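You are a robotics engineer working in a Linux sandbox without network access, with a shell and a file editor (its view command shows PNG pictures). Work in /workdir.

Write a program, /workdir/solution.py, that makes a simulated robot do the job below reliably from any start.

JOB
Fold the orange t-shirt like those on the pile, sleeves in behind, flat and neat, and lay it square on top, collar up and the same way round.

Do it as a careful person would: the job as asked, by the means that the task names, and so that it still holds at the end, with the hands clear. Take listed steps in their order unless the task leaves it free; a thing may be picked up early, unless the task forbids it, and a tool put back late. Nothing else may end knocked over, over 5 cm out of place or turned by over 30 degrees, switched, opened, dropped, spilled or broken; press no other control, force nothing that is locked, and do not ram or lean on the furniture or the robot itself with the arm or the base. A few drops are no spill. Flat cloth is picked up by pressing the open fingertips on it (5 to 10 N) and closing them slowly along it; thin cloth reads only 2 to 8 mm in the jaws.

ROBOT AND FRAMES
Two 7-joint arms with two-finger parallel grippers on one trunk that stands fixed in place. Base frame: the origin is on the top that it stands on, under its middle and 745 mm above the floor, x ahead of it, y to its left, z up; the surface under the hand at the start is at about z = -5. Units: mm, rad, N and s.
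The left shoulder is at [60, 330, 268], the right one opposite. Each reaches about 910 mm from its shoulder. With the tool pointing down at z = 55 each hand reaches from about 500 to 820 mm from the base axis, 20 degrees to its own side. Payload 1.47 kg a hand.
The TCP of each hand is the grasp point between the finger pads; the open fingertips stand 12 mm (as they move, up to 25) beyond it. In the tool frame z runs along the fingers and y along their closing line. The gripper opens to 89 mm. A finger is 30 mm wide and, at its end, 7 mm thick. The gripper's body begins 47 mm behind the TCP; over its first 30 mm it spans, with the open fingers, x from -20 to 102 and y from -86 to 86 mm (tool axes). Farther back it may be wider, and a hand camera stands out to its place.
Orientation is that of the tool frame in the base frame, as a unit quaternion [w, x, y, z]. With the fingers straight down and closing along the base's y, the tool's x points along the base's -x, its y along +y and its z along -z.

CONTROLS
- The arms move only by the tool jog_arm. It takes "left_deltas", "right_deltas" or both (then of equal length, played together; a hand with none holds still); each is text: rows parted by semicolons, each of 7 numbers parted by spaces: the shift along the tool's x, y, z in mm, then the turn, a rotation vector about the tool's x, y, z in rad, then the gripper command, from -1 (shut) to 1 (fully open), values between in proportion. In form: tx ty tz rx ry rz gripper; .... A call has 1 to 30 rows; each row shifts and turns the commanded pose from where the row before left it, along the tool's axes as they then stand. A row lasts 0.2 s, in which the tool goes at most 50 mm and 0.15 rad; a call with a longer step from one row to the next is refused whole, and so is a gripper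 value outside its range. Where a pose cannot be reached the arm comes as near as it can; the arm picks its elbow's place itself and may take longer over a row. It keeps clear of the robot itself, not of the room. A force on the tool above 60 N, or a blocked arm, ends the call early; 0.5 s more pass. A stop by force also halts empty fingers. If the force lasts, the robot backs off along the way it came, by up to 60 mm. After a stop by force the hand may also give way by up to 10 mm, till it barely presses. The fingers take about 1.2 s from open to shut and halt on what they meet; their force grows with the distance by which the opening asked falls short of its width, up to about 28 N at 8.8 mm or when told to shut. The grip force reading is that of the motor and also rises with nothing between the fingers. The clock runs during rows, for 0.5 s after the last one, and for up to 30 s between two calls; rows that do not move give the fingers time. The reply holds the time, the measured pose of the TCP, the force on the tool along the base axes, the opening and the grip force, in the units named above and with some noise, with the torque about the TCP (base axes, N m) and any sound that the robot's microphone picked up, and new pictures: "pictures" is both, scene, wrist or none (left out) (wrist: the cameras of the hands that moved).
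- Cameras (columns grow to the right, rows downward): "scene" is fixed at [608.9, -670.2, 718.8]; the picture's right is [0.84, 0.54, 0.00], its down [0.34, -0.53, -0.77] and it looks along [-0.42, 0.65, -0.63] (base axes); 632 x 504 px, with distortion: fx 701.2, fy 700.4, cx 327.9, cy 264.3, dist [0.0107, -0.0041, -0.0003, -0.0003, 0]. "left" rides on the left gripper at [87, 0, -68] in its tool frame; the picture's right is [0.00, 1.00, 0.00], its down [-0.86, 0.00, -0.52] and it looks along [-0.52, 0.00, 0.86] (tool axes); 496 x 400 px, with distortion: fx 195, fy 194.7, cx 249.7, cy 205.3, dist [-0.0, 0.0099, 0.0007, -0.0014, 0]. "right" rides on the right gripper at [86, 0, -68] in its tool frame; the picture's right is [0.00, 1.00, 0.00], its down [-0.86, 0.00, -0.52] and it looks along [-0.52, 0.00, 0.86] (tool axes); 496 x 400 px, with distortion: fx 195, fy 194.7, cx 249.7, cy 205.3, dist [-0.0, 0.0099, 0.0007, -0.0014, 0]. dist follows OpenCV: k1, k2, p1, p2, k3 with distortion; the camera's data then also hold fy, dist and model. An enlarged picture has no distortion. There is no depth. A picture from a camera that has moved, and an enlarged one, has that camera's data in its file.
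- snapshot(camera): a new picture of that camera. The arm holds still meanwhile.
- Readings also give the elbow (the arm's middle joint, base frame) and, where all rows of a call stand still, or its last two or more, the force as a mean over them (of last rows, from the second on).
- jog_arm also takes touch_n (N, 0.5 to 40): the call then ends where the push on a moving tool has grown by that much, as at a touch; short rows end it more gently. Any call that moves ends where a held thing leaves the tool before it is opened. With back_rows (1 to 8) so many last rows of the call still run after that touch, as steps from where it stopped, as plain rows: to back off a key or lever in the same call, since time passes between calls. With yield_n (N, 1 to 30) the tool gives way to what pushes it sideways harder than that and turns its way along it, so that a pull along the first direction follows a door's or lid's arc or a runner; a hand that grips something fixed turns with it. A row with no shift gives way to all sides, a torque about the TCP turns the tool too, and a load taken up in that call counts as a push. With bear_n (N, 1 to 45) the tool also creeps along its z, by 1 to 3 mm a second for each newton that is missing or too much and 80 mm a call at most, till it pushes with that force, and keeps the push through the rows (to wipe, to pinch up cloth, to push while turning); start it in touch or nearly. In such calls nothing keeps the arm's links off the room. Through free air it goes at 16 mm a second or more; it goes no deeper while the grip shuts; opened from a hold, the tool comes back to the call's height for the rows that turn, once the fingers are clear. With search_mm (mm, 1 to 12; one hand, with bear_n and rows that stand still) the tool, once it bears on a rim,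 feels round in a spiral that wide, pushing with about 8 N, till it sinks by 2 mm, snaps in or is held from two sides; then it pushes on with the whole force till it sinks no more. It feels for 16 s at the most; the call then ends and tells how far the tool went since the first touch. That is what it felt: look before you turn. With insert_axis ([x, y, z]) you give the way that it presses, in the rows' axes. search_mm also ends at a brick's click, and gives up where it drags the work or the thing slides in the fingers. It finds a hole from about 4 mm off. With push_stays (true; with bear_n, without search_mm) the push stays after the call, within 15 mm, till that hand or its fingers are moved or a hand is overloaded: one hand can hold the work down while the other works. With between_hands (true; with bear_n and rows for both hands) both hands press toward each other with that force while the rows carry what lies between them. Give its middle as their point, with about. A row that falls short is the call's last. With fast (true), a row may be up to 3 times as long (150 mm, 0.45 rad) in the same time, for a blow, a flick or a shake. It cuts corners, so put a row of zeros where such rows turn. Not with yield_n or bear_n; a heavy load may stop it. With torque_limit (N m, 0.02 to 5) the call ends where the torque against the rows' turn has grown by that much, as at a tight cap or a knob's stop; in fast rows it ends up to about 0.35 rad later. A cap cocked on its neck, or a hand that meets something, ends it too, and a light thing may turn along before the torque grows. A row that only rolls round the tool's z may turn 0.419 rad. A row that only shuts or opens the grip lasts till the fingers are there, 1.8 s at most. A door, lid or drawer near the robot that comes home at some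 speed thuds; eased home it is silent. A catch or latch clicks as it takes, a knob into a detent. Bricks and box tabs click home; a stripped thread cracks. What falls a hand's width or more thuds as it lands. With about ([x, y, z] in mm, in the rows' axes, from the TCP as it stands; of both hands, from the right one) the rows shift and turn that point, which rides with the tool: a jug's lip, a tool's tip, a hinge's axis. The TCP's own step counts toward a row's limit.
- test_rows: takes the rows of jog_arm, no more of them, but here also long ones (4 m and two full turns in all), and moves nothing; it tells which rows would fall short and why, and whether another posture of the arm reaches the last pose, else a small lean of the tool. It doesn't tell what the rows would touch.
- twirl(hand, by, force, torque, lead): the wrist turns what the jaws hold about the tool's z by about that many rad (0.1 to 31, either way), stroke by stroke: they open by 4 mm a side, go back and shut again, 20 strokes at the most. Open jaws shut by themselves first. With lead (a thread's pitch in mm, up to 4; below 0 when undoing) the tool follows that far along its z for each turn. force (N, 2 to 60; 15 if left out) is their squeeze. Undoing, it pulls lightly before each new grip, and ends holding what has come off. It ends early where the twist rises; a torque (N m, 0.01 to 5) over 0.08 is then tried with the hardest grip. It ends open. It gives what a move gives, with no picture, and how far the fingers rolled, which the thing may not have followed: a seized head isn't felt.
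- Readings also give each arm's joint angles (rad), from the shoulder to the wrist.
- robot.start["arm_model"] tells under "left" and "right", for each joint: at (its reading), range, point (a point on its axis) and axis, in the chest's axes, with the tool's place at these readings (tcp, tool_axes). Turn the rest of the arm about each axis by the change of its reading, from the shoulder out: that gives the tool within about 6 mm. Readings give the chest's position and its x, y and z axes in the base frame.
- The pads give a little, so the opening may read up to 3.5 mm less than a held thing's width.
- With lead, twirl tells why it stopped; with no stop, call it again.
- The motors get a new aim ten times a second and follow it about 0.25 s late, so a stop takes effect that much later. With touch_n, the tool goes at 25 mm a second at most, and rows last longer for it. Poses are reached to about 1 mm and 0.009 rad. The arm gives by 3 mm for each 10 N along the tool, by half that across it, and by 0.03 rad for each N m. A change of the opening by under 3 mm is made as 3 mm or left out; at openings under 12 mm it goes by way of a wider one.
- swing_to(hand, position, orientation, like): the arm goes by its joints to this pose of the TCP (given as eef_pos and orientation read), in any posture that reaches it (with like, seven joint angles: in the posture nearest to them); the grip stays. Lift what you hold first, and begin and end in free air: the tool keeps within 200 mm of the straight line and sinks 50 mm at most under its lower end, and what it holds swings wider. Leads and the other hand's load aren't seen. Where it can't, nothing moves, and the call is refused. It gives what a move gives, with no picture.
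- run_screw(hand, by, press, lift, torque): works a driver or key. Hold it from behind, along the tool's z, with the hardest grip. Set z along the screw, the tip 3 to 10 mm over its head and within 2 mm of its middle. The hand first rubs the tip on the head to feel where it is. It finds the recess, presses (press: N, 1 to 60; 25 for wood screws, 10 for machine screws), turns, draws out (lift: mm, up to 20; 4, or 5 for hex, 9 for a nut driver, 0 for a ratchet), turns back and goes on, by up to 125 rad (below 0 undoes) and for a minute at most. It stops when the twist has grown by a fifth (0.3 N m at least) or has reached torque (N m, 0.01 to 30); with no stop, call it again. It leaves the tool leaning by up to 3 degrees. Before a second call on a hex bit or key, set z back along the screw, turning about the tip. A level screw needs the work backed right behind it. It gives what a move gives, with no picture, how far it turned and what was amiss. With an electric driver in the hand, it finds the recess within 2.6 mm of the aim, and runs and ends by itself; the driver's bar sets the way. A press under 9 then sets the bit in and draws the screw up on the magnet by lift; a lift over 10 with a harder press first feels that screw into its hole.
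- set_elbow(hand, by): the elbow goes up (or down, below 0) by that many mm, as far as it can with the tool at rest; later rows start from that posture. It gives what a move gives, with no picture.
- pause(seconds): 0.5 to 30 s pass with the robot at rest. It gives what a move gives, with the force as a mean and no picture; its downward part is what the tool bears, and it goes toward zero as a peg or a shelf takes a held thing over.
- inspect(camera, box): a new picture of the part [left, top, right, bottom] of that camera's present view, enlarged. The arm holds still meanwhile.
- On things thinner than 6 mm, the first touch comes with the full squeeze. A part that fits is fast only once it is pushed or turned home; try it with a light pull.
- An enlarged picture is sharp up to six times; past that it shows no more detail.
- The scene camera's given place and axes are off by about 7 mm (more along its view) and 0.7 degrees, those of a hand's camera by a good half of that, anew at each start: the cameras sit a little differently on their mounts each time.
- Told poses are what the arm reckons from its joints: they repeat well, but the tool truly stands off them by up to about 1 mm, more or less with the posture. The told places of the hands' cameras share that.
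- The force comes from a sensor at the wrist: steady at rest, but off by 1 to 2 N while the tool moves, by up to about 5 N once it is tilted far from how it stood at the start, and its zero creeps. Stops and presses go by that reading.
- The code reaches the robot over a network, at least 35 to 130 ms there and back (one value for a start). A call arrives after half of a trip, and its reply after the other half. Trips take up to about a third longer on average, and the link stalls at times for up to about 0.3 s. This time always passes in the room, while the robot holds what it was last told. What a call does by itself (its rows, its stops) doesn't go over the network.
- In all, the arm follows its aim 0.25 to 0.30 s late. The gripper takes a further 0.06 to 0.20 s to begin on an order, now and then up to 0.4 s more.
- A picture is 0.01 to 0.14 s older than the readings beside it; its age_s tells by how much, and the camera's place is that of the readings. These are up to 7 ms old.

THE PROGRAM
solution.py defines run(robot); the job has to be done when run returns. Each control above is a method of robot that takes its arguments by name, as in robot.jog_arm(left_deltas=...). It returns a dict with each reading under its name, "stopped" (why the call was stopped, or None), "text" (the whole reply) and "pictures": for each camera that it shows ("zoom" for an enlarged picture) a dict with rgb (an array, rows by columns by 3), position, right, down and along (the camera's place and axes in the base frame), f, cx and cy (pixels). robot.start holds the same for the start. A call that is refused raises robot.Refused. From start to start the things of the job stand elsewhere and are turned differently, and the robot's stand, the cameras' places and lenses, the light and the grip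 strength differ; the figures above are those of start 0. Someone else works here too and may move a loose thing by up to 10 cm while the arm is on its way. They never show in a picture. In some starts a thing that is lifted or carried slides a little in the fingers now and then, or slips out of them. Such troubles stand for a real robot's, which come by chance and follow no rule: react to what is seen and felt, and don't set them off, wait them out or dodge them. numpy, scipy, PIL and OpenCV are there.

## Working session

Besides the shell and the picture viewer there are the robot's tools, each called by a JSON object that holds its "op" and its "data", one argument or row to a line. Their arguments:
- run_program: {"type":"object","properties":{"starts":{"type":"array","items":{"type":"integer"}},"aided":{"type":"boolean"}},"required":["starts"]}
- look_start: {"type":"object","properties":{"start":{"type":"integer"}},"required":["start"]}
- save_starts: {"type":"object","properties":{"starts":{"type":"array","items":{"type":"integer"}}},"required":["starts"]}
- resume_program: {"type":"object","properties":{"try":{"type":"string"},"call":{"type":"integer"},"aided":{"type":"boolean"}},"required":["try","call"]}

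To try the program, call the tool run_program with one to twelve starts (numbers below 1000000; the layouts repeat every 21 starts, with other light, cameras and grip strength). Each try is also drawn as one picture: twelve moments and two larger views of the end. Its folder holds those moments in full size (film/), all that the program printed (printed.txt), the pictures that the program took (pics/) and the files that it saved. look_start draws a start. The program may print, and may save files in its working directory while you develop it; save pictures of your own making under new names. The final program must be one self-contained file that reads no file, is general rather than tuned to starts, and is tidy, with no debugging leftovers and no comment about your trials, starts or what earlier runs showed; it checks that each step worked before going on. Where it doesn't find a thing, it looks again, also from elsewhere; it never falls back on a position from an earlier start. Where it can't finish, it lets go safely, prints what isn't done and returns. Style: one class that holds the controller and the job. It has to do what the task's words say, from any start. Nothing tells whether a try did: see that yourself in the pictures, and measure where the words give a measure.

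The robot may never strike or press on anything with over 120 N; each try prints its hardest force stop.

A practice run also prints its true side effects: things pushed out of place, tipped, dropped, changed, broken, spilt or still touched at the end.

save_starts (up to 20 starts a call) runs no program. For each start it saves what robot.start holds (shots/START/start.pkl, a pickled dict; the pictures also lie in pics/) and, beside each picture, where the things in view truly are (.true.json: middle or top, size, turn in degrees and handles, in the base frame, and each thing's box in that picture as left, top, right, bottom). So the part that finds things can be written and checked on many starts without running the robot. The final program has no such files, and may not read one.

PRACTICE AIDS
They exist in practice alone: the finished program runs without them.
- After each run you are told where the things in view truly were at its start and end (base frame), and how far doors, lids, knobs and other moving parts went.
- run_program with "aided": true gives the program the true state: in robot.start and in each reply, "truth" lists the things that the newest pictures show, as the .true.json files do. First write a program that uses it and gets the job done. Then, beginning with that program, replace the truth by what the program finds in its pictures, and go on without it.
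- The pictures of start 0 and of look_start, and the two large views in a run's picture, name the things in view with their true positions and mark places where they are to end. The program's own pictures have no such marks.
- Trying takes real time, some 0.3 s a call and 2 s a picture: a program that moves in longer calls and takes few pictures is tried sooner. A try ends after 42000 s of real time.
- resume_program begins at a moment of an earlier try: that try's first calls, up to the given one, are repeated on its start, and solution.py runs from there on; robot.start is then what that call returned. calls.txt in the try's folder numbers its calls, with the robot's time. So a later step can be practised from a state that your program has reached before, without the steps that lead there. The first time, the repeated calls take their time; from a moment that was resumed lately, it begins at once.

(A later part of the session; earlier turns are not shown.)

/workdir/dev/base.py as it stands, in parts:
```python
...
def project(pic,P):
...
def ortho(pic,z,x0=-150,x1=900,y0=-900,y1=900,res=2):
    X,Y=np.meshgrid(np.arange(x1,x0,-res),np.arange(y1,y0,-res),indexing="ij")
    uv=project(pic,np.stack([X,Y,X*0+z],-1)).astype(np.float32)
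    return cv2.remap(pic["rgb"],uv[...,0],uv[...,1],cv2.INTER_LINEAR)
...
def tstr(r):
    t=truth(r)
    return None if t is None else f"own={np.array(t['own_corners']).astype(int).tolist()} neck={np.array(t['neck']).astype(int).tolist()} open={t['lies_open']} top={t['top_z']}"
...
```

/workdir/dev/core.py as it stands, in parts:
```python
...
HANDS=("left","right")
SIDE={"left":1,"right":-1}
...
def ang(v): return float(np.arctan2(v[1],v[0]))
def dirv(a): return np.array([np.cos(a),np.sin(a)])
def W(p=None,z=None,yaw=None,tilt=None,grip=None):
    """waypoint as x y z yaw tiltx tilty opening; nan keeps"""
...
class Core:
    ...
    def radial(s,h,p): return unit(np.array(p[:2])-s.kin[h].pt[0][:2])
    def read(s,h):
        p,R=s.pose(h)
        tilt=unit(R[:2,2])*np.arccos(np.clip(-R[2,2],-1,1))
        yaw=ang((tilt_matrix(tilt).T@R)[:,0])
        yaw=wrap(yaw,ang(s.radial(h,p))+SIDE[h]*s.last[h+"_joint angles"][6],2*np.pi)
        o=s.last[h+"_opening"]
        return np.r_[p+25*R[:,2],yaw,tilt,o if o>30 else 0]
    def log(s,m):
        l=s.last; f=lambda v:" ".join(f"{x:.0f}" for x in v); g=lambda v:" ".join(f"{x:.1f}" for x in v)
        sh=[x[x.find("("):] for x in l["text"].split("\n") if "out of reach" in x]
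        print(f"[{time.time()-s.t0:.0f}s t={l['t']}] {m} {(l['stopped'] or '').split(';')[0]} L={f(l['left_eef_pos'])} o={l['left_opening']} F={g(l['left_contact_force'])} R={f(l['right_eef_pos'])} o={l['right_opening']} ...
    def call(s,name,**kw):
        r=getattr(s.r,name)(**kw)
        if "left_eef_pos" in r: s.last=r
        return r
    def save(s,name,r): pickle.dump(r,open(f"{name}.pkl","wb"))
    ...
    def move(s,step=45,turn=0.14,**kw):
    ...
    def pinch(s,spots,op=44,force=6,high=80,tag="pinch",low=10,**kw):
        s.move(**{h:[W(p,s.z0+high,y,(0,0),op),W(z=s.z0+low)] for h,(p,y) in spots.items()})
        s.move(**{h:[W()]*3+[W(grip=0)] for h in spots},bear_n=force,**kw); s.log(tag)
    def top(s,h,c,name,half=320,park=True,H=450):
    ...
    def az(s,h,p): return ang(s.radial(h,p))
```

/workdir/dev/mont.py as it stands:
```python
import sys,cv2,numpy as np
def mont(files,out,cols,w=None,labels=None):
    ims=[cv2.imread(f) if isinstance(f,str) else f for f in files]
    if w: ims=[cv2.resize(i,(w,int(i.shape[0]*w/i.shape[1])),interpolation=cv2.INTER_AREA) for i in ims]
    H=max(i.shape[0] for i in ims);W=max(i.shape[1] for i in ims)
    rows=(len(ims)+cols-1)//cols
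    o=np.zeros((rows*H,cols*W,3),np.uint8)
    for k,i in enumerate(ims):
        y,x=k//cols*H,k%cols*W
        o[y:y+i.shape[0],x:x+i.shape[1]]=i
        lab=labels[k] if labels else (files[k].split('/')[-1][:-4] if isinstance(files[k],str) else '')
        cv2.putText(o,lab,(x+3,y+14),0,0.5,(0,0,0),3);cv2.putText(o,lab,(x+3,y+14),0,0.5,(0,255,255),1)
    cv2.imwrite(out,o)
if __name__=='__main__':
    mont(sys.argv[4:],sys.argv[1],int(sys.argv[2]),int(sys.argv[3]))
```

View /tmp/a.png

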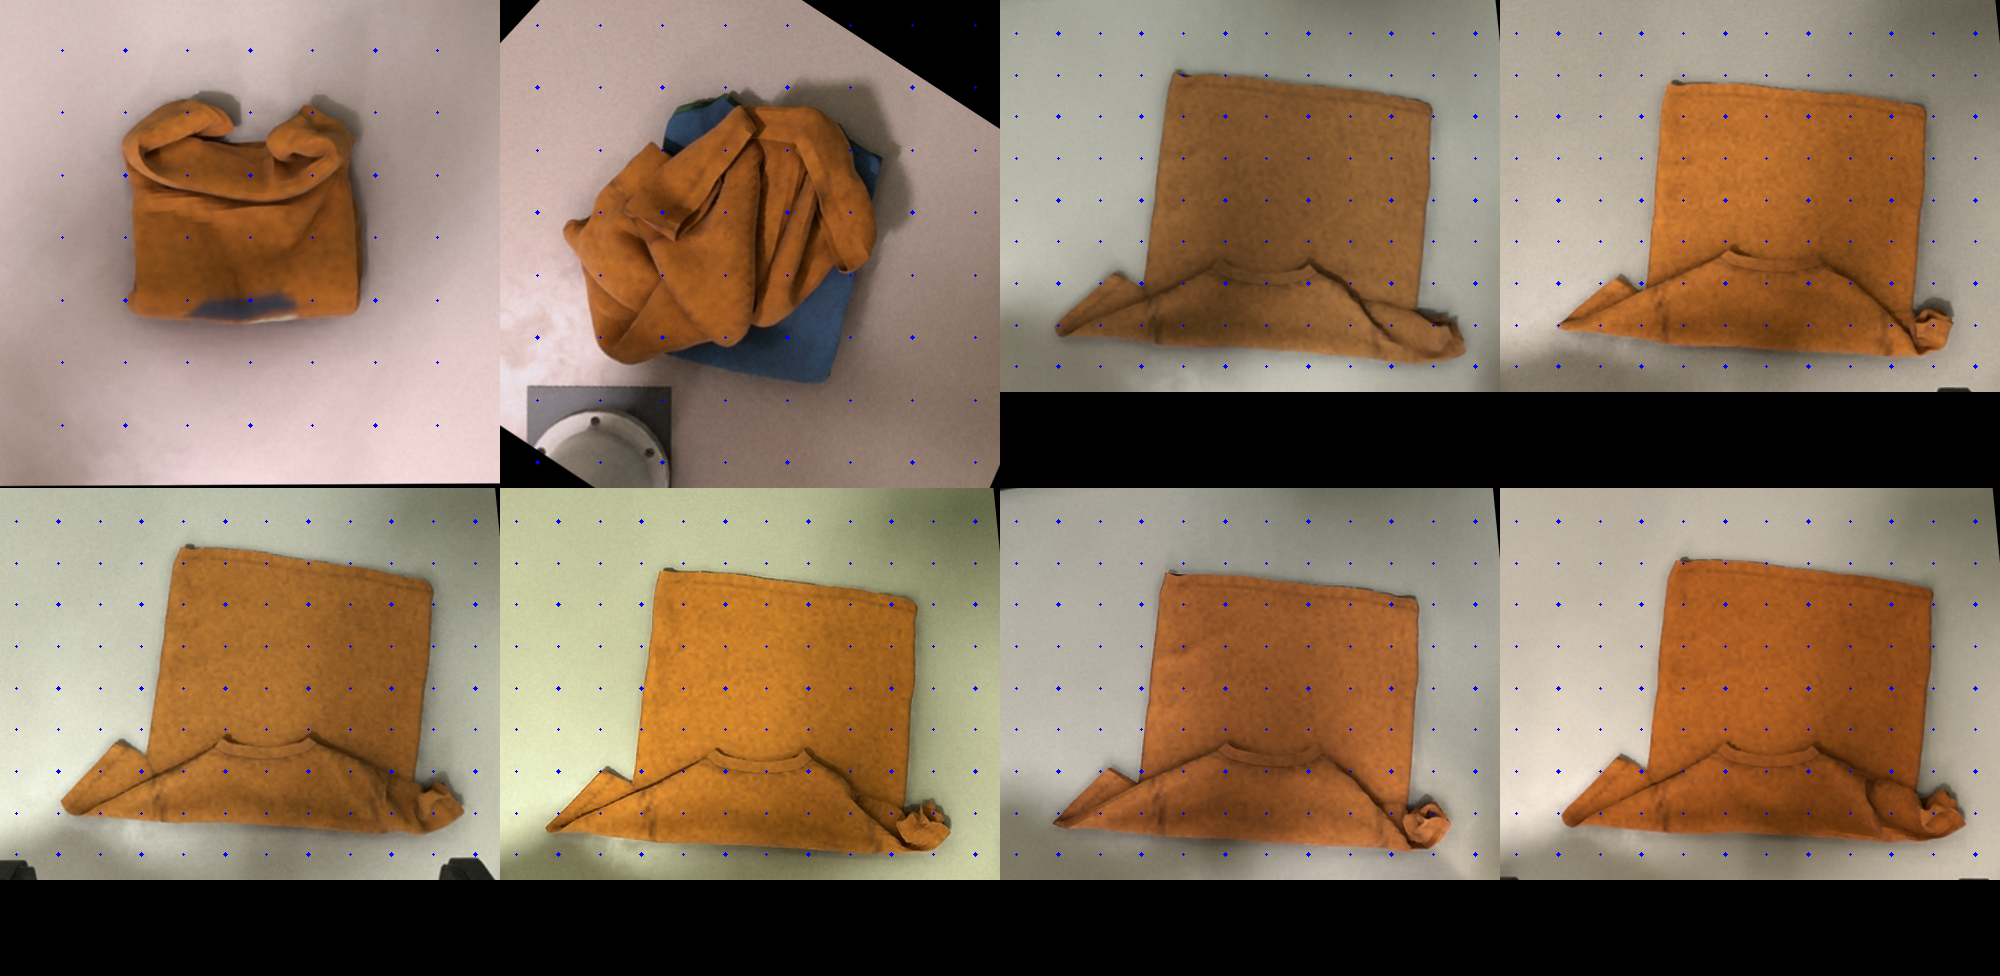

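View /workdir/runs/011_start0/film.png

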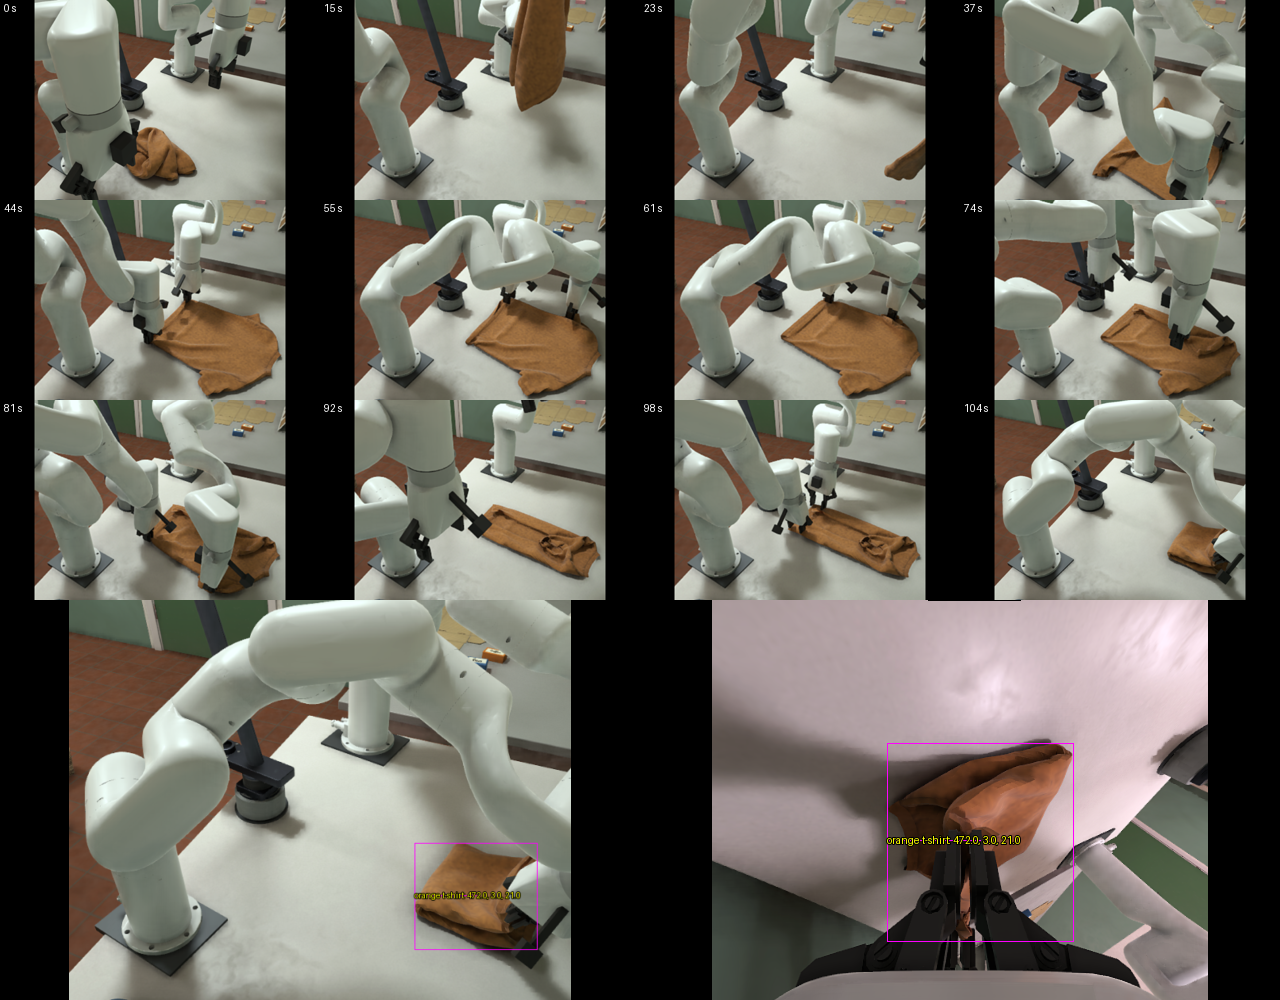

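```bash
cd /workdir; cat dev/surv.py; sed -n 120,160p dev/base.py; tail -2 runs/011_start42/calls.txt | cut -c1-600; cat dev/mock.py; python3 -c "
import pickle,json
s=pickle.load(open('shots/0/start.pkl','rb'));print(s['arm_model']['right'])
"; ls shots/0 shots/0/pics; cat shots/0/pics/*scene.true.json | tr -d ' \n' | cut -c1-1800
```

```text
import sys,glob;sys.path.insert(0,'dev')
from base import *
from mont import mont
ims=[]
for i in range(20):
    d=glob.glob(f'runs/00[45]_start{i}')[0]
    o=[ortho(pickle.load(open(f'{d}/{h}.pkl','rb'))['pictures'][h],-5,x0=-200,x1=1000,y0=-1000,y1=1000,res=4) for h in HANDS]
    im=np.concatenate([o[0][:,:250],o[1][:,250:]],1)[...,::-1].copy()
    for x in range(0,1000,200):
        for y in range(-800,801,200): cv2.circle(im,((1000-y)//4,(1000-x)//4),1,(0,0,255),-1)
    ims.append(im)
mont(ims,'dev/m.png',4,labels=[str(i) for i in range(20)])
    return None if t is None else f"own={np.array(t['own_corners']).astype(int).tolist()} neck={np.array(t['neck']).astype(int).tolist()} open={t['lies_open']} top={t['top_z']}"
def aim(pos,target,up=(0,0,1)):
    """tool pose whose camera at pos looks at target; picture's top toward up"""
    a=np.array(target,float)-pos;a/=np.linalg.norm(a)
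    d=-(np.array(up,float)-a*(a@up));d/=np.linalg.norm(d)
    r=np.cross(d,a)
    C=np.array([[0,1,0],[-0.857,0,-0.515],[-0.515,0,0.857]])
    R=np.array([r,d,a]).T@C
    U,_,V=np.linalg.svd(R);R=U@V
    return np.array(pos,float)-R@[87,0,-68],R
def _log(s,m):
    l=s.last
    f=lambda v:" ".join(f"{x:.0f}" for x in v)
    sh=[x for x in l["text"].split("\n") if "out of reach" in x]
    s.lines=getattr(s,"lines",None) or open("log.txt","w")
    print(f"[{time.time()-s.t0:.0f}s t={l['t']}] {m} {l['stopped'] or ''} L={f(l['left_eef_pos'])} o={l['left_opening']} F={l['left_contact_force']} R={f(l['right_eef_pos'])} o={l['right_opening']} F={l['right_contact_force']} {sh or ''}",file=s.lines,flush=True)
Base.log=_log
def gv(mm): return mm/44.5-1
def wrap(a,c=0.0,p=np.pi): return (a-c+p/2)%p-p/2+c
def pinch(b,z0,spots,op=44,force=6,high=110,tag="pinch"):
    """spots: hand->(xy,yaw)"""
    b.move(**{h:[([*p,z0+high],tool(y),gv(op)),([*p,z0+38],)] for h,(p,y) in spots.items()})
    b.move(**{h:[(None,None,gv(op))]*3+[(None,None,-1)] for h in spots},bear_n=force); b.log(tag)
def top(b,h,c,z0,name,half=330,H=560):
    p,R=aim([c[0],c[1],H],[c[0]-90,c[1],0],up=(1,0,0))
    o="left" if h=="right" else "right"
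    sg=1 if h=="left" else -1
    b.move(**{h:(p,R,1),o:([330,-sg*420,330],tool(0),1)})
    pic=b.call("snapshot",camera=h)
    uv=project(pic["pictures"][h],[[c[0]+i*half*.85,c[1]+j*half,z0] for i in(-1,1) for j in(-1,1)])
    box=np.r_[np.maximum(uv.min(0),0),np.minimum(uv.max(0),[495,399])].astype(int).tolist()
    r=b.call("inspect",camera=h,box=box); r["z0"]=z0;r["wide"]=pic; b.save(name,r)
    b.log(name+" "+str(tstr(pic)))
    return r
HANDBALLS=np.array([[0,0,0,25],[0,45,-45,40],[0,-45,-45,40],[0,0,-100,62],[88,0,-80,32],[0,0,-165,55]],float)
def balls(k,q):
    p,R,P,A=k.fk(q)
    out=[np.c_[p+HANDBALLS[:,:3]@R.T,HANDBALLS[:,3]]]
    for a,b,r in((P[1],P[3],70),(P[3],P[5],62),(P[5],p-R[:,2]*200,58)):
        f=np.linspace(0,1,5)[:,None];out.append(np.c_[a+f*(b-a),np.full(5,r)])
    return np.vstack(out)
45 130.2 s jog_arm
46 134.0 s jog_arm
"""dry run: kinematic stand-in that returns canned pictures"""
import sys,os,pickle,json,copy,runpy,numpy as np
from scipy.spatial.transform import Rotation as Rot
sys.path.insert(0,'/workdir/dev')
import base
class Mock:
    class Refused(Exception): pass
    def __init__(s,n):
        s.start=pickle.load(open(f'/workdir/shots/{n%21}/start.pkl','rb'))
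        s.start['truth']=json.load(open(f'/workdir/shots/{n%21}/pics/000_scene.true.json'))['things']
        s.st=copy.deepcopy(s.start)
        base.truth(s.st)['own_corners']=[[470,100,0],[400,140,0],[400,-100,290],[400,-200,0]] if n<21 else [[470,100,0],[400,140,0],[420,160,0],[400,-200,0]]
        s.k={h:base.Kin(s.start['arm_model'][h],np.array(s.start['chest position'])) for h in base.HANDS};s.q={h:np.array(s.start[h+'_joint angles']) for h in base.HANDS};s.n=0
    def check(s,poses):
        for h,(p,R) in poses.items():
            s.q[h][2]*=0.8;s.q[h],e=s.k[h].ik(p,R,s.q[h]);s.st[h+'_joint angles']=list(s.q[h])
            if e>0.01 and s.cnt()and s.warn!=(s.n,h): s.warn=(s.n,h);print('call',s.n,h,'unreachable',p.round(),s.q[h].round(2))
        g=base.gap(*[base.balls(s.k[h],s.q[h]) for h in base.HANDS])
        if g<0 and s.cnt() and s.warn!=(s.n,'c'): s.warn=(s.n,'c');print('call',s.n,'collision',g,{h:v[0].round() for h,v in poses.items()})
    warn=None;nw=0
    def cnt(s): s.nw+=1;return s.nw<8
    def R(s,h): q=s.st[h+'_orientation'];return Rot.from_quat([*q[1:],q[0]]).as_matrix()
    def set(s,h,p,R):
        q=Rot.from_matrix(R).as_quat();s.st[h+'_orientation']=[q[3],*q[:3]];s.st[h+'_eef_pos']=list(map(float,p))
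        pic=s.st['pictures'][h];pic['position']=p+R@[87,0,-68];pic['right']=R[:,1];pic['down']=R@[-.857,0,-.515];pic['along']=R@[-.515,0,.857]
    def out(s): return copy.deepcopy(s.st)
    def fake(s,own,neck): t=base.truth(s.st);t['own_corners']=own;t['neck']=neck
    def jog_arm(s,**k):
        s.n+=1;tr={}
        for h in('left','right'):
            if h+'_deltas' in k:
                p,R=np.array(s.st[h+'_eef_pos']),s.R(h);rows=k[h+'_deltas'].split(';');assert len(rows)<=30
                for r in rows:
                    v=np.array(r.split(),float);m=3 if k.get('fast') else 1
                    assert np.linalg.norm(v[:3])<=50*m and abs(v[6])<=1,v
                    assert np.linalg.norm(v[3:6])<=.15*m or (np.abs(v[[0,1,2,3,4]]).max()==0 and abs(v[5])<.419),v
                    p=p+R@v[:3];R=R@Rot.from_rotvec(v[3:6]).as_matrix();tr.setdefault(h,[]).append((p,R))
                s.set(h,p,R);s.st[h+'_opening']=max(4.5,(v[6]+1)*44.5)
        for i in range(len(rows)): s.check({h:t[i] for h,t in tr.items()})
        s.st['t']=round(s.st['t']+.5+.2*len(rows),1);return s.out()
    def swing_to(s,hand,position,orientation,like=None):
        s.n+=1;s.q[hand]=np.array(like)
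        s.set(hand,np.array(position),Rot.from_quat([*orientation[1:],orientation[0]]).as_matrix());return s.out()
    def snapshot(s,camera): return s.out()
    def pause(s,seconds): return s.out()
    def inspect(s,camera,box): o=s.out();o['pictures']['zoom']=o['pictures'][camera];return o
if __name__=='__main__':
    for n in sys.argv[1:]:
        os.makedirs(f'/tmp/mock/start{n}',exist_ok=True);os.chdir(f'/tmp/mock/start{n}')
        m=Mock(int(n));runpy.run_path('/workdir/solution.py')['run'](m);print(n,'ok',m.st['t'])
{'at': [-0.96796, -0.54978, 0.41033, 2.26753, 0.21345, 1.39085, 2.49024], 'range': [[-3.05433, 3.05433], [-2.02458, 2.05949], [-3.05433, 3.05433], [-0.05236, 3.15905], [-3.05433, 3.05433], [-1.65806, 3.10669], [-3.05433, 3.05433]], 'point': [[60.0, -330.0, 0.0], [60.0, -330.0, 0.0], [-26.8, -203.9, 249.9], [13.7, -225.8, 275.0], [302.4, -425.4, 288.0], [302.4, -425.4, 288.0], [362.7, -471.5, 190.9]], 'axis': [[0.0, 0.0, 1.0], [0.8238, 0.5669, 0.0], [-0.2962, 0.4304, 0.8527], [0.5626, 0.8001, -0.2084], [0.7821, -0.5967, -0.1797], [0.6066, 0.795, -0.0001], [-0.0006, 0.0004, -1.0]], 'slides': [False, False, False, False, False, False, False], 'tcp': [362.6, -471.4, 41.1], 'tool_axes': [[-1.0, 0.0004, 0.0006], [0.0004, 1.0, 0.0004], [-0.0006, 0.0004, -1.0]]}
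shots/0:
pics
start.pkl

shots/0/pics:
000_left.json
000_left.png
000_left.true.json
000_right.json
000_right.png
000_right.true.json
000_scene.json
000_scene.png
000_scene.true.json
{"time_s":0.0,"things":[{"name":"oranget-shirt","centre":[255.0,-180.0,21.0],"corners":[[162.0,-250.0,1.0],[283.0,-277.0,27.0],[387.0,-152.0,3.0],[186.0,-89.0,3.0]],"top_z":68.0,"own_corners":[[271.0,-169.0,-3.0],[204.0,-164.0,-3.0],[162.0,-161.0,1.0],[353.0,-169.0,-4.0]],"lies_open":0.24,"neck":[161.0,-114.0,-3.0],"box":[230,321,408,456]},{"name":"foldedbluet-shirt","centre":[241.0,-515.0,27.0],"size":[189.0,229.0,21.0],"yaw":-67.0,"tilt":0,"foot_top_z":[16.0,37.0],"box":[26,502,217,530]},{"name":"foldedgreent-shirt","centre":[249.0,-501.0,5.0],"size":[189.0,229.0,21.0],"yaw":-70.0,"tilt":0,"foot_top_z":[-7.0,18.0]}]}
```

```bash
cd /workdir; python3 dev/surv.py; python3 -c "
import pickle,numpy as np
for i,p in enumerate(pickle.load(open('runs/piles.pkl','rb'))): print(i,p[0],round(np.degrees(p[1])))
"
```

```text
Traceback (most recent call last):
  File "<string>", line 3, in <module>
    for i,p in enumerate(pickle.load(open('runs/piles.pkl','rb'))): print(i,p[0],round(np.degrees(p[1])))
                                                                            ~^^^
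TypeError: 'int' object is not subscriptable
```

View /workdir/dev/m.png

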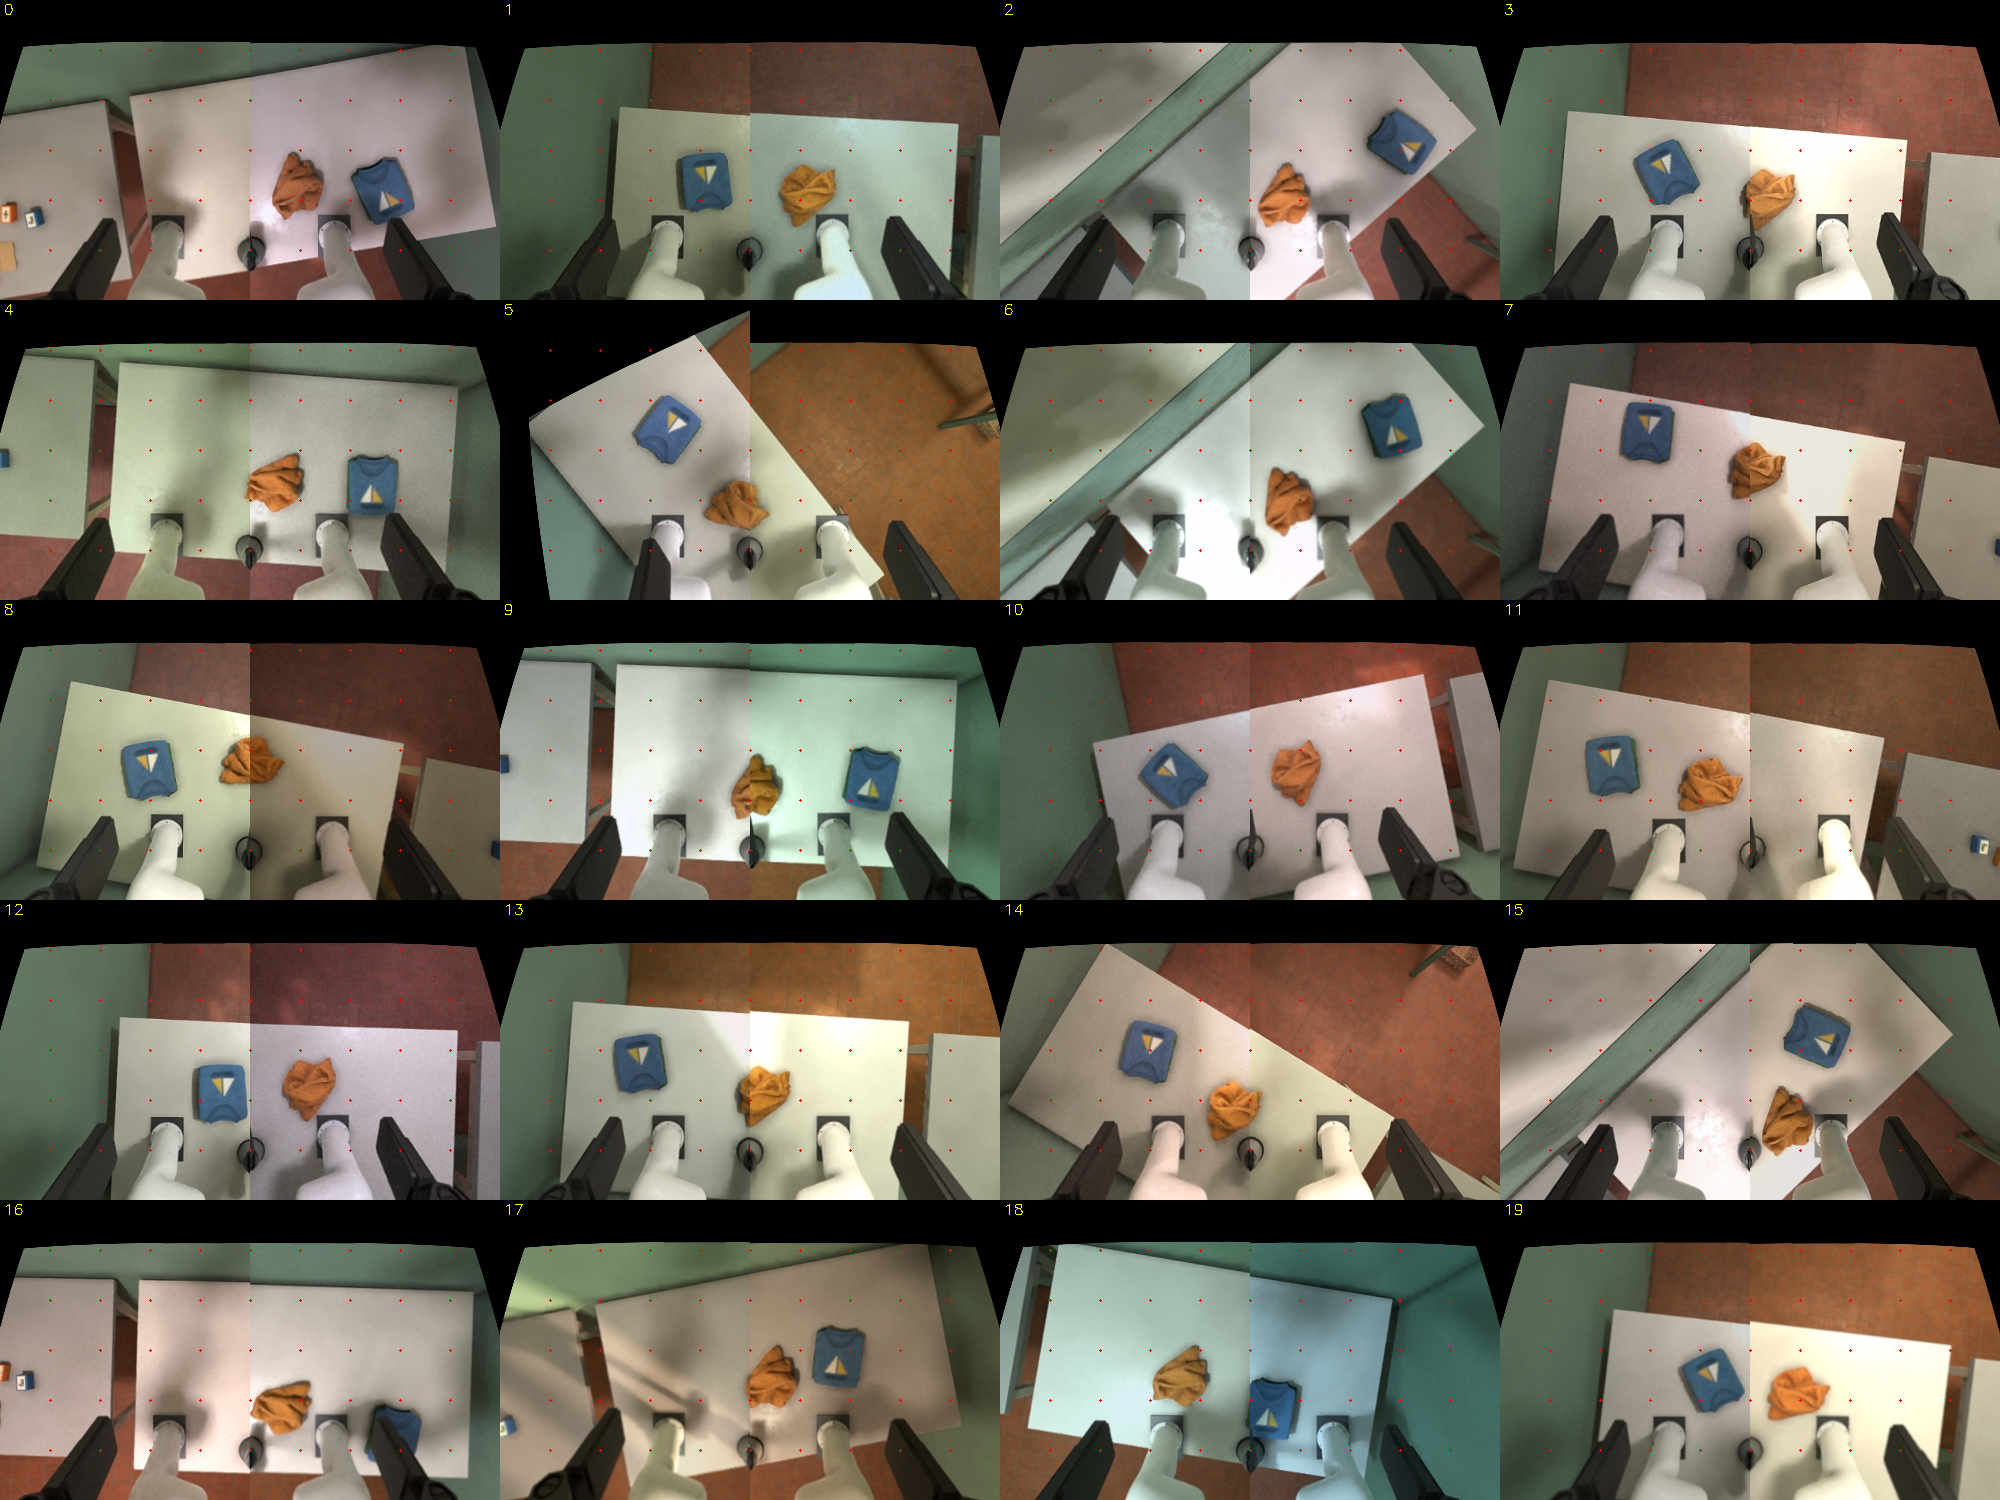

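```bash
cd /workdir; tail -9 runs/011_start0/calls.txt; python3 -c "
import pickle,numpy as np
P=pickle.load(open('runs/piles.pkl','rb'))
for i in range(20):
    s=pickle.load(open(f'shots/{i}/start.pkl','rb'))
    print(i,np.round(s['left_eef_pos']),np.round(s['right_eef_pos']),np.round([s['left_joint angles'][k] for k in (2,6)],1),np.round([s['right_joint angles'][k] for k in (2,6)],1),P[i][0] if i in P else '',round(np.degrees(P[i][1])) if i in P else '')
"
cat > solution.py <<'E'
import sys,os
sys.path.insert(0,'/workdir/dev')
from core import *
def run(robot):
    try: go(Core(robot),robot)
    except Abort: pass
def arc(p,end,z0,z1,hgt,tilt,n=6):
    return [W(p+(end-p)*(1-np.cos(t))/2,z0+(z1-z0)*t/np.pi+hgt*np.sin(t),tilt=tilt*t/np.pi) for t in np.linspace(0,np.pi,n+1)[1:]]
def go(b,robot):
    b.z0=z0=-5
    mid=np.array([158,10.]); ax=np.array([1,0.]); lat=np.array([0,1.])
    pts={h:mid+lat*SIDE[h]*66+ax*8 for h in HANDS}
    b.move(**{h:W([260,SIDE[h]*170],200,SIDE[h]*1.2,(0,0),44) for h in HANDS})
    b.move(**{h:W(pts[h],120,SIDE[h]*1.57,-lat*SIDE[h]*0.15,44) for h in HANDS})
    b.move(**{h:W(z=z0+20) for h in HANDS})
    b.move(**{h:[W()]*3+[W(grip=0)] for h in HANDS},bear_n=7,pictures="wrist"); b.log("cross")
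    ways={}
    for h in HANDS:
        ws=arc(pts[h]-ax*20,pts[h]+ax*365,z0+10,z0+28,150,-ax*0.35,8)
        for w_ in ws: w_[4:6]+=-lat*SIDE[h]*0.15
        ways[h]=[W(pts[h]-ax*20,z0+10)]+ws+[W(grip=24),W(pts[h]+ax*385,z0+28,tilt=-lat*SIDE[h]*0.15-ax*0.25),W(pts[h]+ax*430,z0+30,tilt=-lat*SIDE[h]*0.15),W(z=120)]
    b.move(**ways,step=40)
    b.move(**{h:W([400,SIDE[h]*200,300],yaw=0,tilt=(0,0)) for h in HANDS})
    r=b.top("left",[450,0],"d_cross",half=200,H=380)
    pic=pickle.load(open("d_cross.pkl","rb"))["pictures"]["zoom"]
    im=ortho(pic,z0+15,250,640,-200,200,1).astype(float)+4
    m=np.log(im[...,0]/im[...,2])>0.6
    xs=640-np.nonzero(m[:,170:210].mean(1)>.5)[0]; x0=xs.min(); ys=200-np.nonzero(m[640-x0-30])[0]; y0=(ys.min()+ys.max())/2
    b.log(f"packet {xs.min()} {xs.max()} {ys.min()} {ys.max()}")
    h="right"; pc=np.array([241,-515,27.]); pd=dirv(np.radians(23)); zt=37
    b.move(left=W([330,400,300],tilt=(0,0)))
    g=np.array([x0+10,y0])
    b.pinch({h:(g,-1.57)},op=60,low=30,force=8,tag="packet",pictures="wrist")
    b.move(right=[W(g+ax*25,z0+100),W(g+ax*100,z0+180),W(g+ax*160,z0+230),W([450,-100,300],yaw=-0.8)],left=[W(),W(),W(),W([330,220,170],yaw=-1.0,tilt=(.6,-.9))],pictures="both",step=30); b.log("hang")
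    r=b.call("inspect",camera="left",box=[120,60,380,320]);b.save("hang",r)
    b.move(right=[W(pc[:2]+pd*115,zt+240,-1.57+ang(pd))],pictures="both"); b.log("carried")
    b.move(right=[W(pc[:2]+pd*110,zt+195),W(pc[:2]+pd*30,zt+155),W(pc[:2]-pd*50,zt+85,tilt=pd*0.2),W(pc[:2]-pd*85,zt+16,tilt=pd*0.4),W(grip=40),W(pc[:2]-pd*110,zt+60),W(z=200)],step=30); b.log("placed")
    b.move(right=W([380,-450,330],yaw=-0.5,tilt=(0,0)))
    b.move(right=W(pc[:2]+b.radial(h,pc)*40,330,b.az(h,pc),b.radial(h,pc)*0.2,89))
    pic=b.call("snapshot",camera=h); u,v=project(pic["pictures"][h],pc)
    r=b.call("inspect",camera=h,box=[int(max(0,u-110)),int(max(0,v-100)),int(u+110),int(v+100)]); r["z0"]=zt; b.save("e_end",r); b.log("end "+str(tstr(pic)))
E
```

```text
32 87.1 s jog_arm
33 89.7 s jog_arm
34 92.2 s jog_arm
35 92.3 s snapshot
36 92.3 s inspect
37 96.3 s jog_arm
38 97.5 s jog_arm
39 100.3 s jog_arm
40 104.0 s jog_arm
0 [389. -49. 301.] [ 363. -471.  309.] [ 0.2 -2.3] [0.4 2.5] [241.0, -515.0, 27.0] 23
1 [390. -40. 321.] [ 410. -498.  318.] [ 0.1 -2.3] [0.5 2.5] [278.0, 181.0, 30.0] 186
2 [462. -25. 322.] [ 290. -451.  264.] [ 0.2 -2.4] [0.3 2.4] [429.0, -591.0, 22.0] 54
3 [362. 149. 358.] [ 351. -173.  329.] [-0.4 -2.4] [-0.4 -2.4] [309.0, 326.0, 31.0] 207
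4 [383.  84. 304.] [ 433. -287.  287.] [-0.1 -2.5] [-1.  -2.4] [256.0, -481.0, 23.0] -2
5 [441. 327. 299.] [ 434. -330.  299.] [0.8 2.8] [-1.  -2.5] [474.0, 326.0, 30.0] 143
6 [491. -28. 264.] [ 408. -508.  334.] [ 0.3 -2.4] [0.5 2.5] [487.0, -557.0, 27.0] 17
7 [354. 168. 355.] [ 445. -125.  277.] [-0.4 -2.4] [-0.3 -2.6] [462.0, 403.0, 30.0] 174
8 [489. 338. 313.] [384. -77. 321.] [-1.1 -2.6] [-0.1 -2.5] [317.0, 396.0, 26.0] 190
9 [462.  31. 318.] [ 461. -409.  254.] [ 0.2 -2.5] [0.8 2.7] [277.0, -471.0, 30.0] -12
10 [462.  -7. 350.] [ 385. -456.  314.] [ 0.2 -2.4] [0.5 2.5]  
11 [417. 334. 316.] [462. -12. 351.] [-0.8 -2.7] [ 0.2 -2.5] [349.0, 539.0, 29.0] 186
12 [463.  -9. 284.] [ 440. -478.  304.] [ 0.1 -2.4] [0.8 2.5] [238.0, 121.0, 28.0] 182
13 [433. 164. 265.] [ 435. -157.  299.] [-0.4 -2.6] [-0.6 -2.6] [351.0, 439.0, 22.0] 189
14 [386. 317. 347.] [463. -18. 341.] [-0.7 -2.6] [ 0.2 -2.5] [394.0, 403.0, 24.0] 165
15 [462. -36. 235.] [ 379. -516.  297.] [ 0.1 -2.4] [0.5 2.4] [443.0, -270.0, 31.0] 66
16 [454. -91. 271.] [ 372. -497.  315.] [ 0.1 -2.3] [0.4 2.4] [62.0, -570.0, 25.0] -13
17 [573.  67. 267.] [ 369. -279.  347.] [ 0.5 -2.5] [-0.6 -2.5] [369.0, -346.0, 23.0] -7
18 [442. 474. 344.] [463.   9. 338.] [0.5 2.7] [ 0.2 -2.4] [178.0, -85.0, 22.0] -8
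19 [459. -65. 231.] [ 339. -458.  259.] [ 0.1 -2.3] [0.5 2.4] [286.0, 157.0, 27.0] 206
```

{"op": "resume_program", "data": {
  "try": "011_start0",
  "call": 33,
  "aided": true
}}

```text
start 0: the program ran to its end; ended at 100 s after 5 calls; force stops 0; side effects: wh tee is still touched; picture: runs/012_start0/film.png
truly, at the start (base frame, mm): orange t-shirt middle [255.0, -180.0, 21.0], its own corners (two of the hem, then the upper outer ends) [[271.0, -169.0, -3.0], [204.0, -164.0, -3.0], [162.0, -161.0, 1.0], [353.0, -169.0, -4.0]], the middle of its top edge [161.0, -114.0, -3.0], 24% lying open; folded blue t-shirt middle [241.0, -515.0, 27.0], turned -67.0 degrees; folded green t-shirt middle [249.0, -501.0, 5.0], turned -70.0 degrees
truly, at the end (base frame, mm): orange t-shirt middle [361.0, 0.0, 8.0], its own corners (two of the hem, then the upper outer ends) [[154.0, -26.0, 53.0], [162.0, 27.0, 13.0], [453.0, -17.0, 7.0], [430.0, 1.0, 16.0]], the middle of its top edge [562.0, -11.0, -3.0], 51% lying open
```

```bash
cd /workdir; cat runs/012_start0/log.txt; tail -6 runs/012_start0/calls.txt; ls runs/012_start0/pics; python3 dev/mont.py /tmp/a.png 2 496 runs/012_start0/pics/*.png
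```

```text
[49s t=98.7] cross  L=166 76 22 o=0.0 F=-0.3 0.2 2.9 R=166 -56 27 o=2.0 F=-0.2 -1.4 6.3 
[63s t=100.0] ABORT stopped in row 4 (left hand): the held thing left the tool L=162 81 87 o=0.0 F=0.4 -0.4 -0.2 R=163 -61 87 o=2.0 F=0.8 -0.3 0.3 
33 89.7 s jog_arm
34 93.0 s jog_arm
35 94.3 s jog_arm
36 95.5 s jog_arm
37 98.7 s jog_arm
38 100.0 s jog_arm
052_left.json
052_left.png
052_right.json
052_right.png
```

View /tmp/a.png

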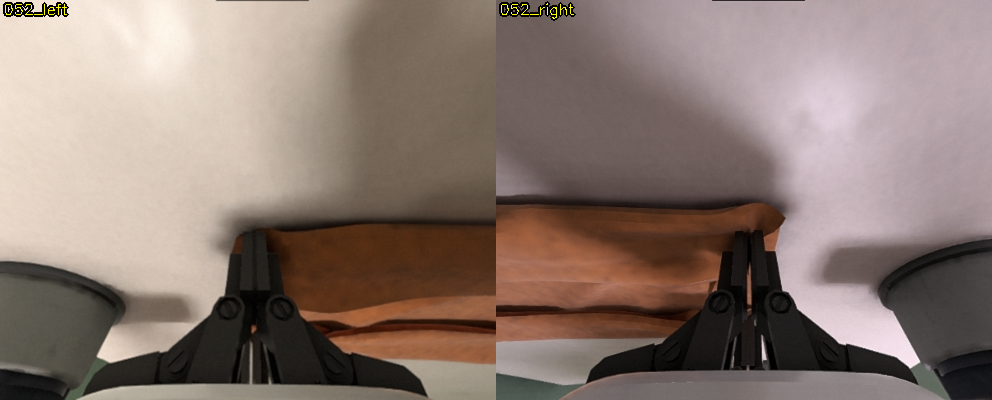

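```bash
cd /workdir; python3 - <<'E'
s=open('solution.py').read()
s=s.replace('''    b.move(**{h:W(z=z0+20) for h in HANDS})
    b.move(**{h:[W()]*3+[W(grip=0)] for h in HANDS},bear_n=7,pictures="wrist"); b.log("cross")
''','''    b.move(**{h:W(z=z0+10) for h in HANDS}); b.log("low")
    b.move(**{h:[W()]*5 for h in HANDS},bear_n=8,pictures="wrist"); b.log("pressed")
    b.move(**{h:[W(grip=g) for g in (38,32,26,20,14,0)] for h in HANDS},bear_n=8,pictures="wrist"); b.log("cross")
''')
s=s.replace('''    b.pinch({h:(g,-1.57)},op=60,low=30,force=8,tag="packet",pictures="wrist")
''','''    b.move(right=[W(g,120,-1.57,(0,0),60),W(z=z0+10)]); b.log("low")
    b.move(right=[W()]*6,bear_n=8,pictures="wrist"); b.log("pressed")
    b.move(right=[W(grip=g) for g in (52,44,36,28,20,14,0)],bear_n=8,pictures="wrist"); b.log("packet")
''')
open('solution.py','w').write(s)
E
```

```text
(no output)
```

{"op": "resume_program", "data": {
  "try": "011_start0",
  "call": 33,
  "aided": true
}}

```text
start 0: the program ran to its end; ended at 135 s after 15 calls; force stops 0; side effects: wh tee is still touched; picture: runs/013_start0/film.png
truly, at the start (base frame, mm): orange t-shirt middle [255.0, -180.0, 21.0], its own corners (two of the hem, then the upper outer ends) [[271.0, -169.0, -3.0], [204.0, -164.0, -3.0], [162.0, -161.0, 1.0], [353.0, -169.0, -4.0]], the middle of its top edge [161.0, -114.0, -3.0], 24% lying open; folded blue t-shirt middle [241.0, -515.0, 27.0], turned -67.0 degrees; folded green t-shirt middle [249.0, -501.0, 5.0], turned -70.0 degrees
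truly, at the end (base frame, mm): orange t-shirt middle [469.0, -75.0, 197.0], its own corners (two of the hem, then the upper outer ends) [[529.0, -115.0, 79.0], [472.0, -30.0, 84.0], [478.0, -83.0, 199.0], [482.0, -62.0, 228.0]], the middle of its top edge [466.0, -80.0, 87.0], 11% lying open
```

```bash
cd /workdir; d=runs/013_start0; cat $d/log.txt;  python3 dev/mont.py /tmp/a.png 4 496 $d/pics/*.png
```

```text
[9s t=95.4] low  L=167 79 30 o=43.2 F=-0.1 0.2 -0.3 R=166 -58 31 o=44.6 F=0.6 -0.2 0.3 
[33s t=97.0] pressed  L=168 76 21 o=44.6 F=1.4 1.4 6.8 R=168 -58 24 o=44.9 F=1.8 -0.8 6.3 
[122s t=104.4] cross  L=168 76 23 o=2.6 F=1.7 0.0 8.4 R=168 -58 27 o=4.0 F=0.1 -0.3 7.7 
[200s t=116.7] d_cross own=[[566, -31, 10], [544, 29, 6], [442, -12, 7], [420, 6, 16]] neck=[549, -2, -3] open=0.26 top=47.0  L=381 -1 403 o=88.8 F=0.1 -0.5 -0.2 R=330 -400 326 o=88.8 F=0.3 0.1 0.3 
[200s t=116.7] packet 353 549 -95 92  L=381 -1 403 o=88.8 F=0.1 -0.5 -0.2 R=330 -400 326 o=88.8 F=0.3 0.1 0.3 
[209s t=124.0] low  L=332 399 326 o=88.8 F=0.1 0.0 -0.4 R=364 -1 32 o=59.7 F=0.3 0.0 0.9 
[231s t=125.8] pressed  L=332 399 326 o=88.8 F=0.1 0.0 -0.4 R=365 -1 26 o=60.4 F=0.7 -0.8 6.0 
[286s t=129.6] packet  L=332 399 326 o=88.8 F=0.0 -0.1 -0.5 R=366 -0 27 o=4.3 F=2.3 0.1 7.7 
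[352s t=134.8] ABORT  L=320 291 227 o=88.8 F=0.1 -0.6 -0.1 R=470 -74 301 o=4.3 F=0.4 0.1 -0.5 ["(row 19: the arm would meet the robot's body; short by 11.0 mm and 0.07 rad)"]
```

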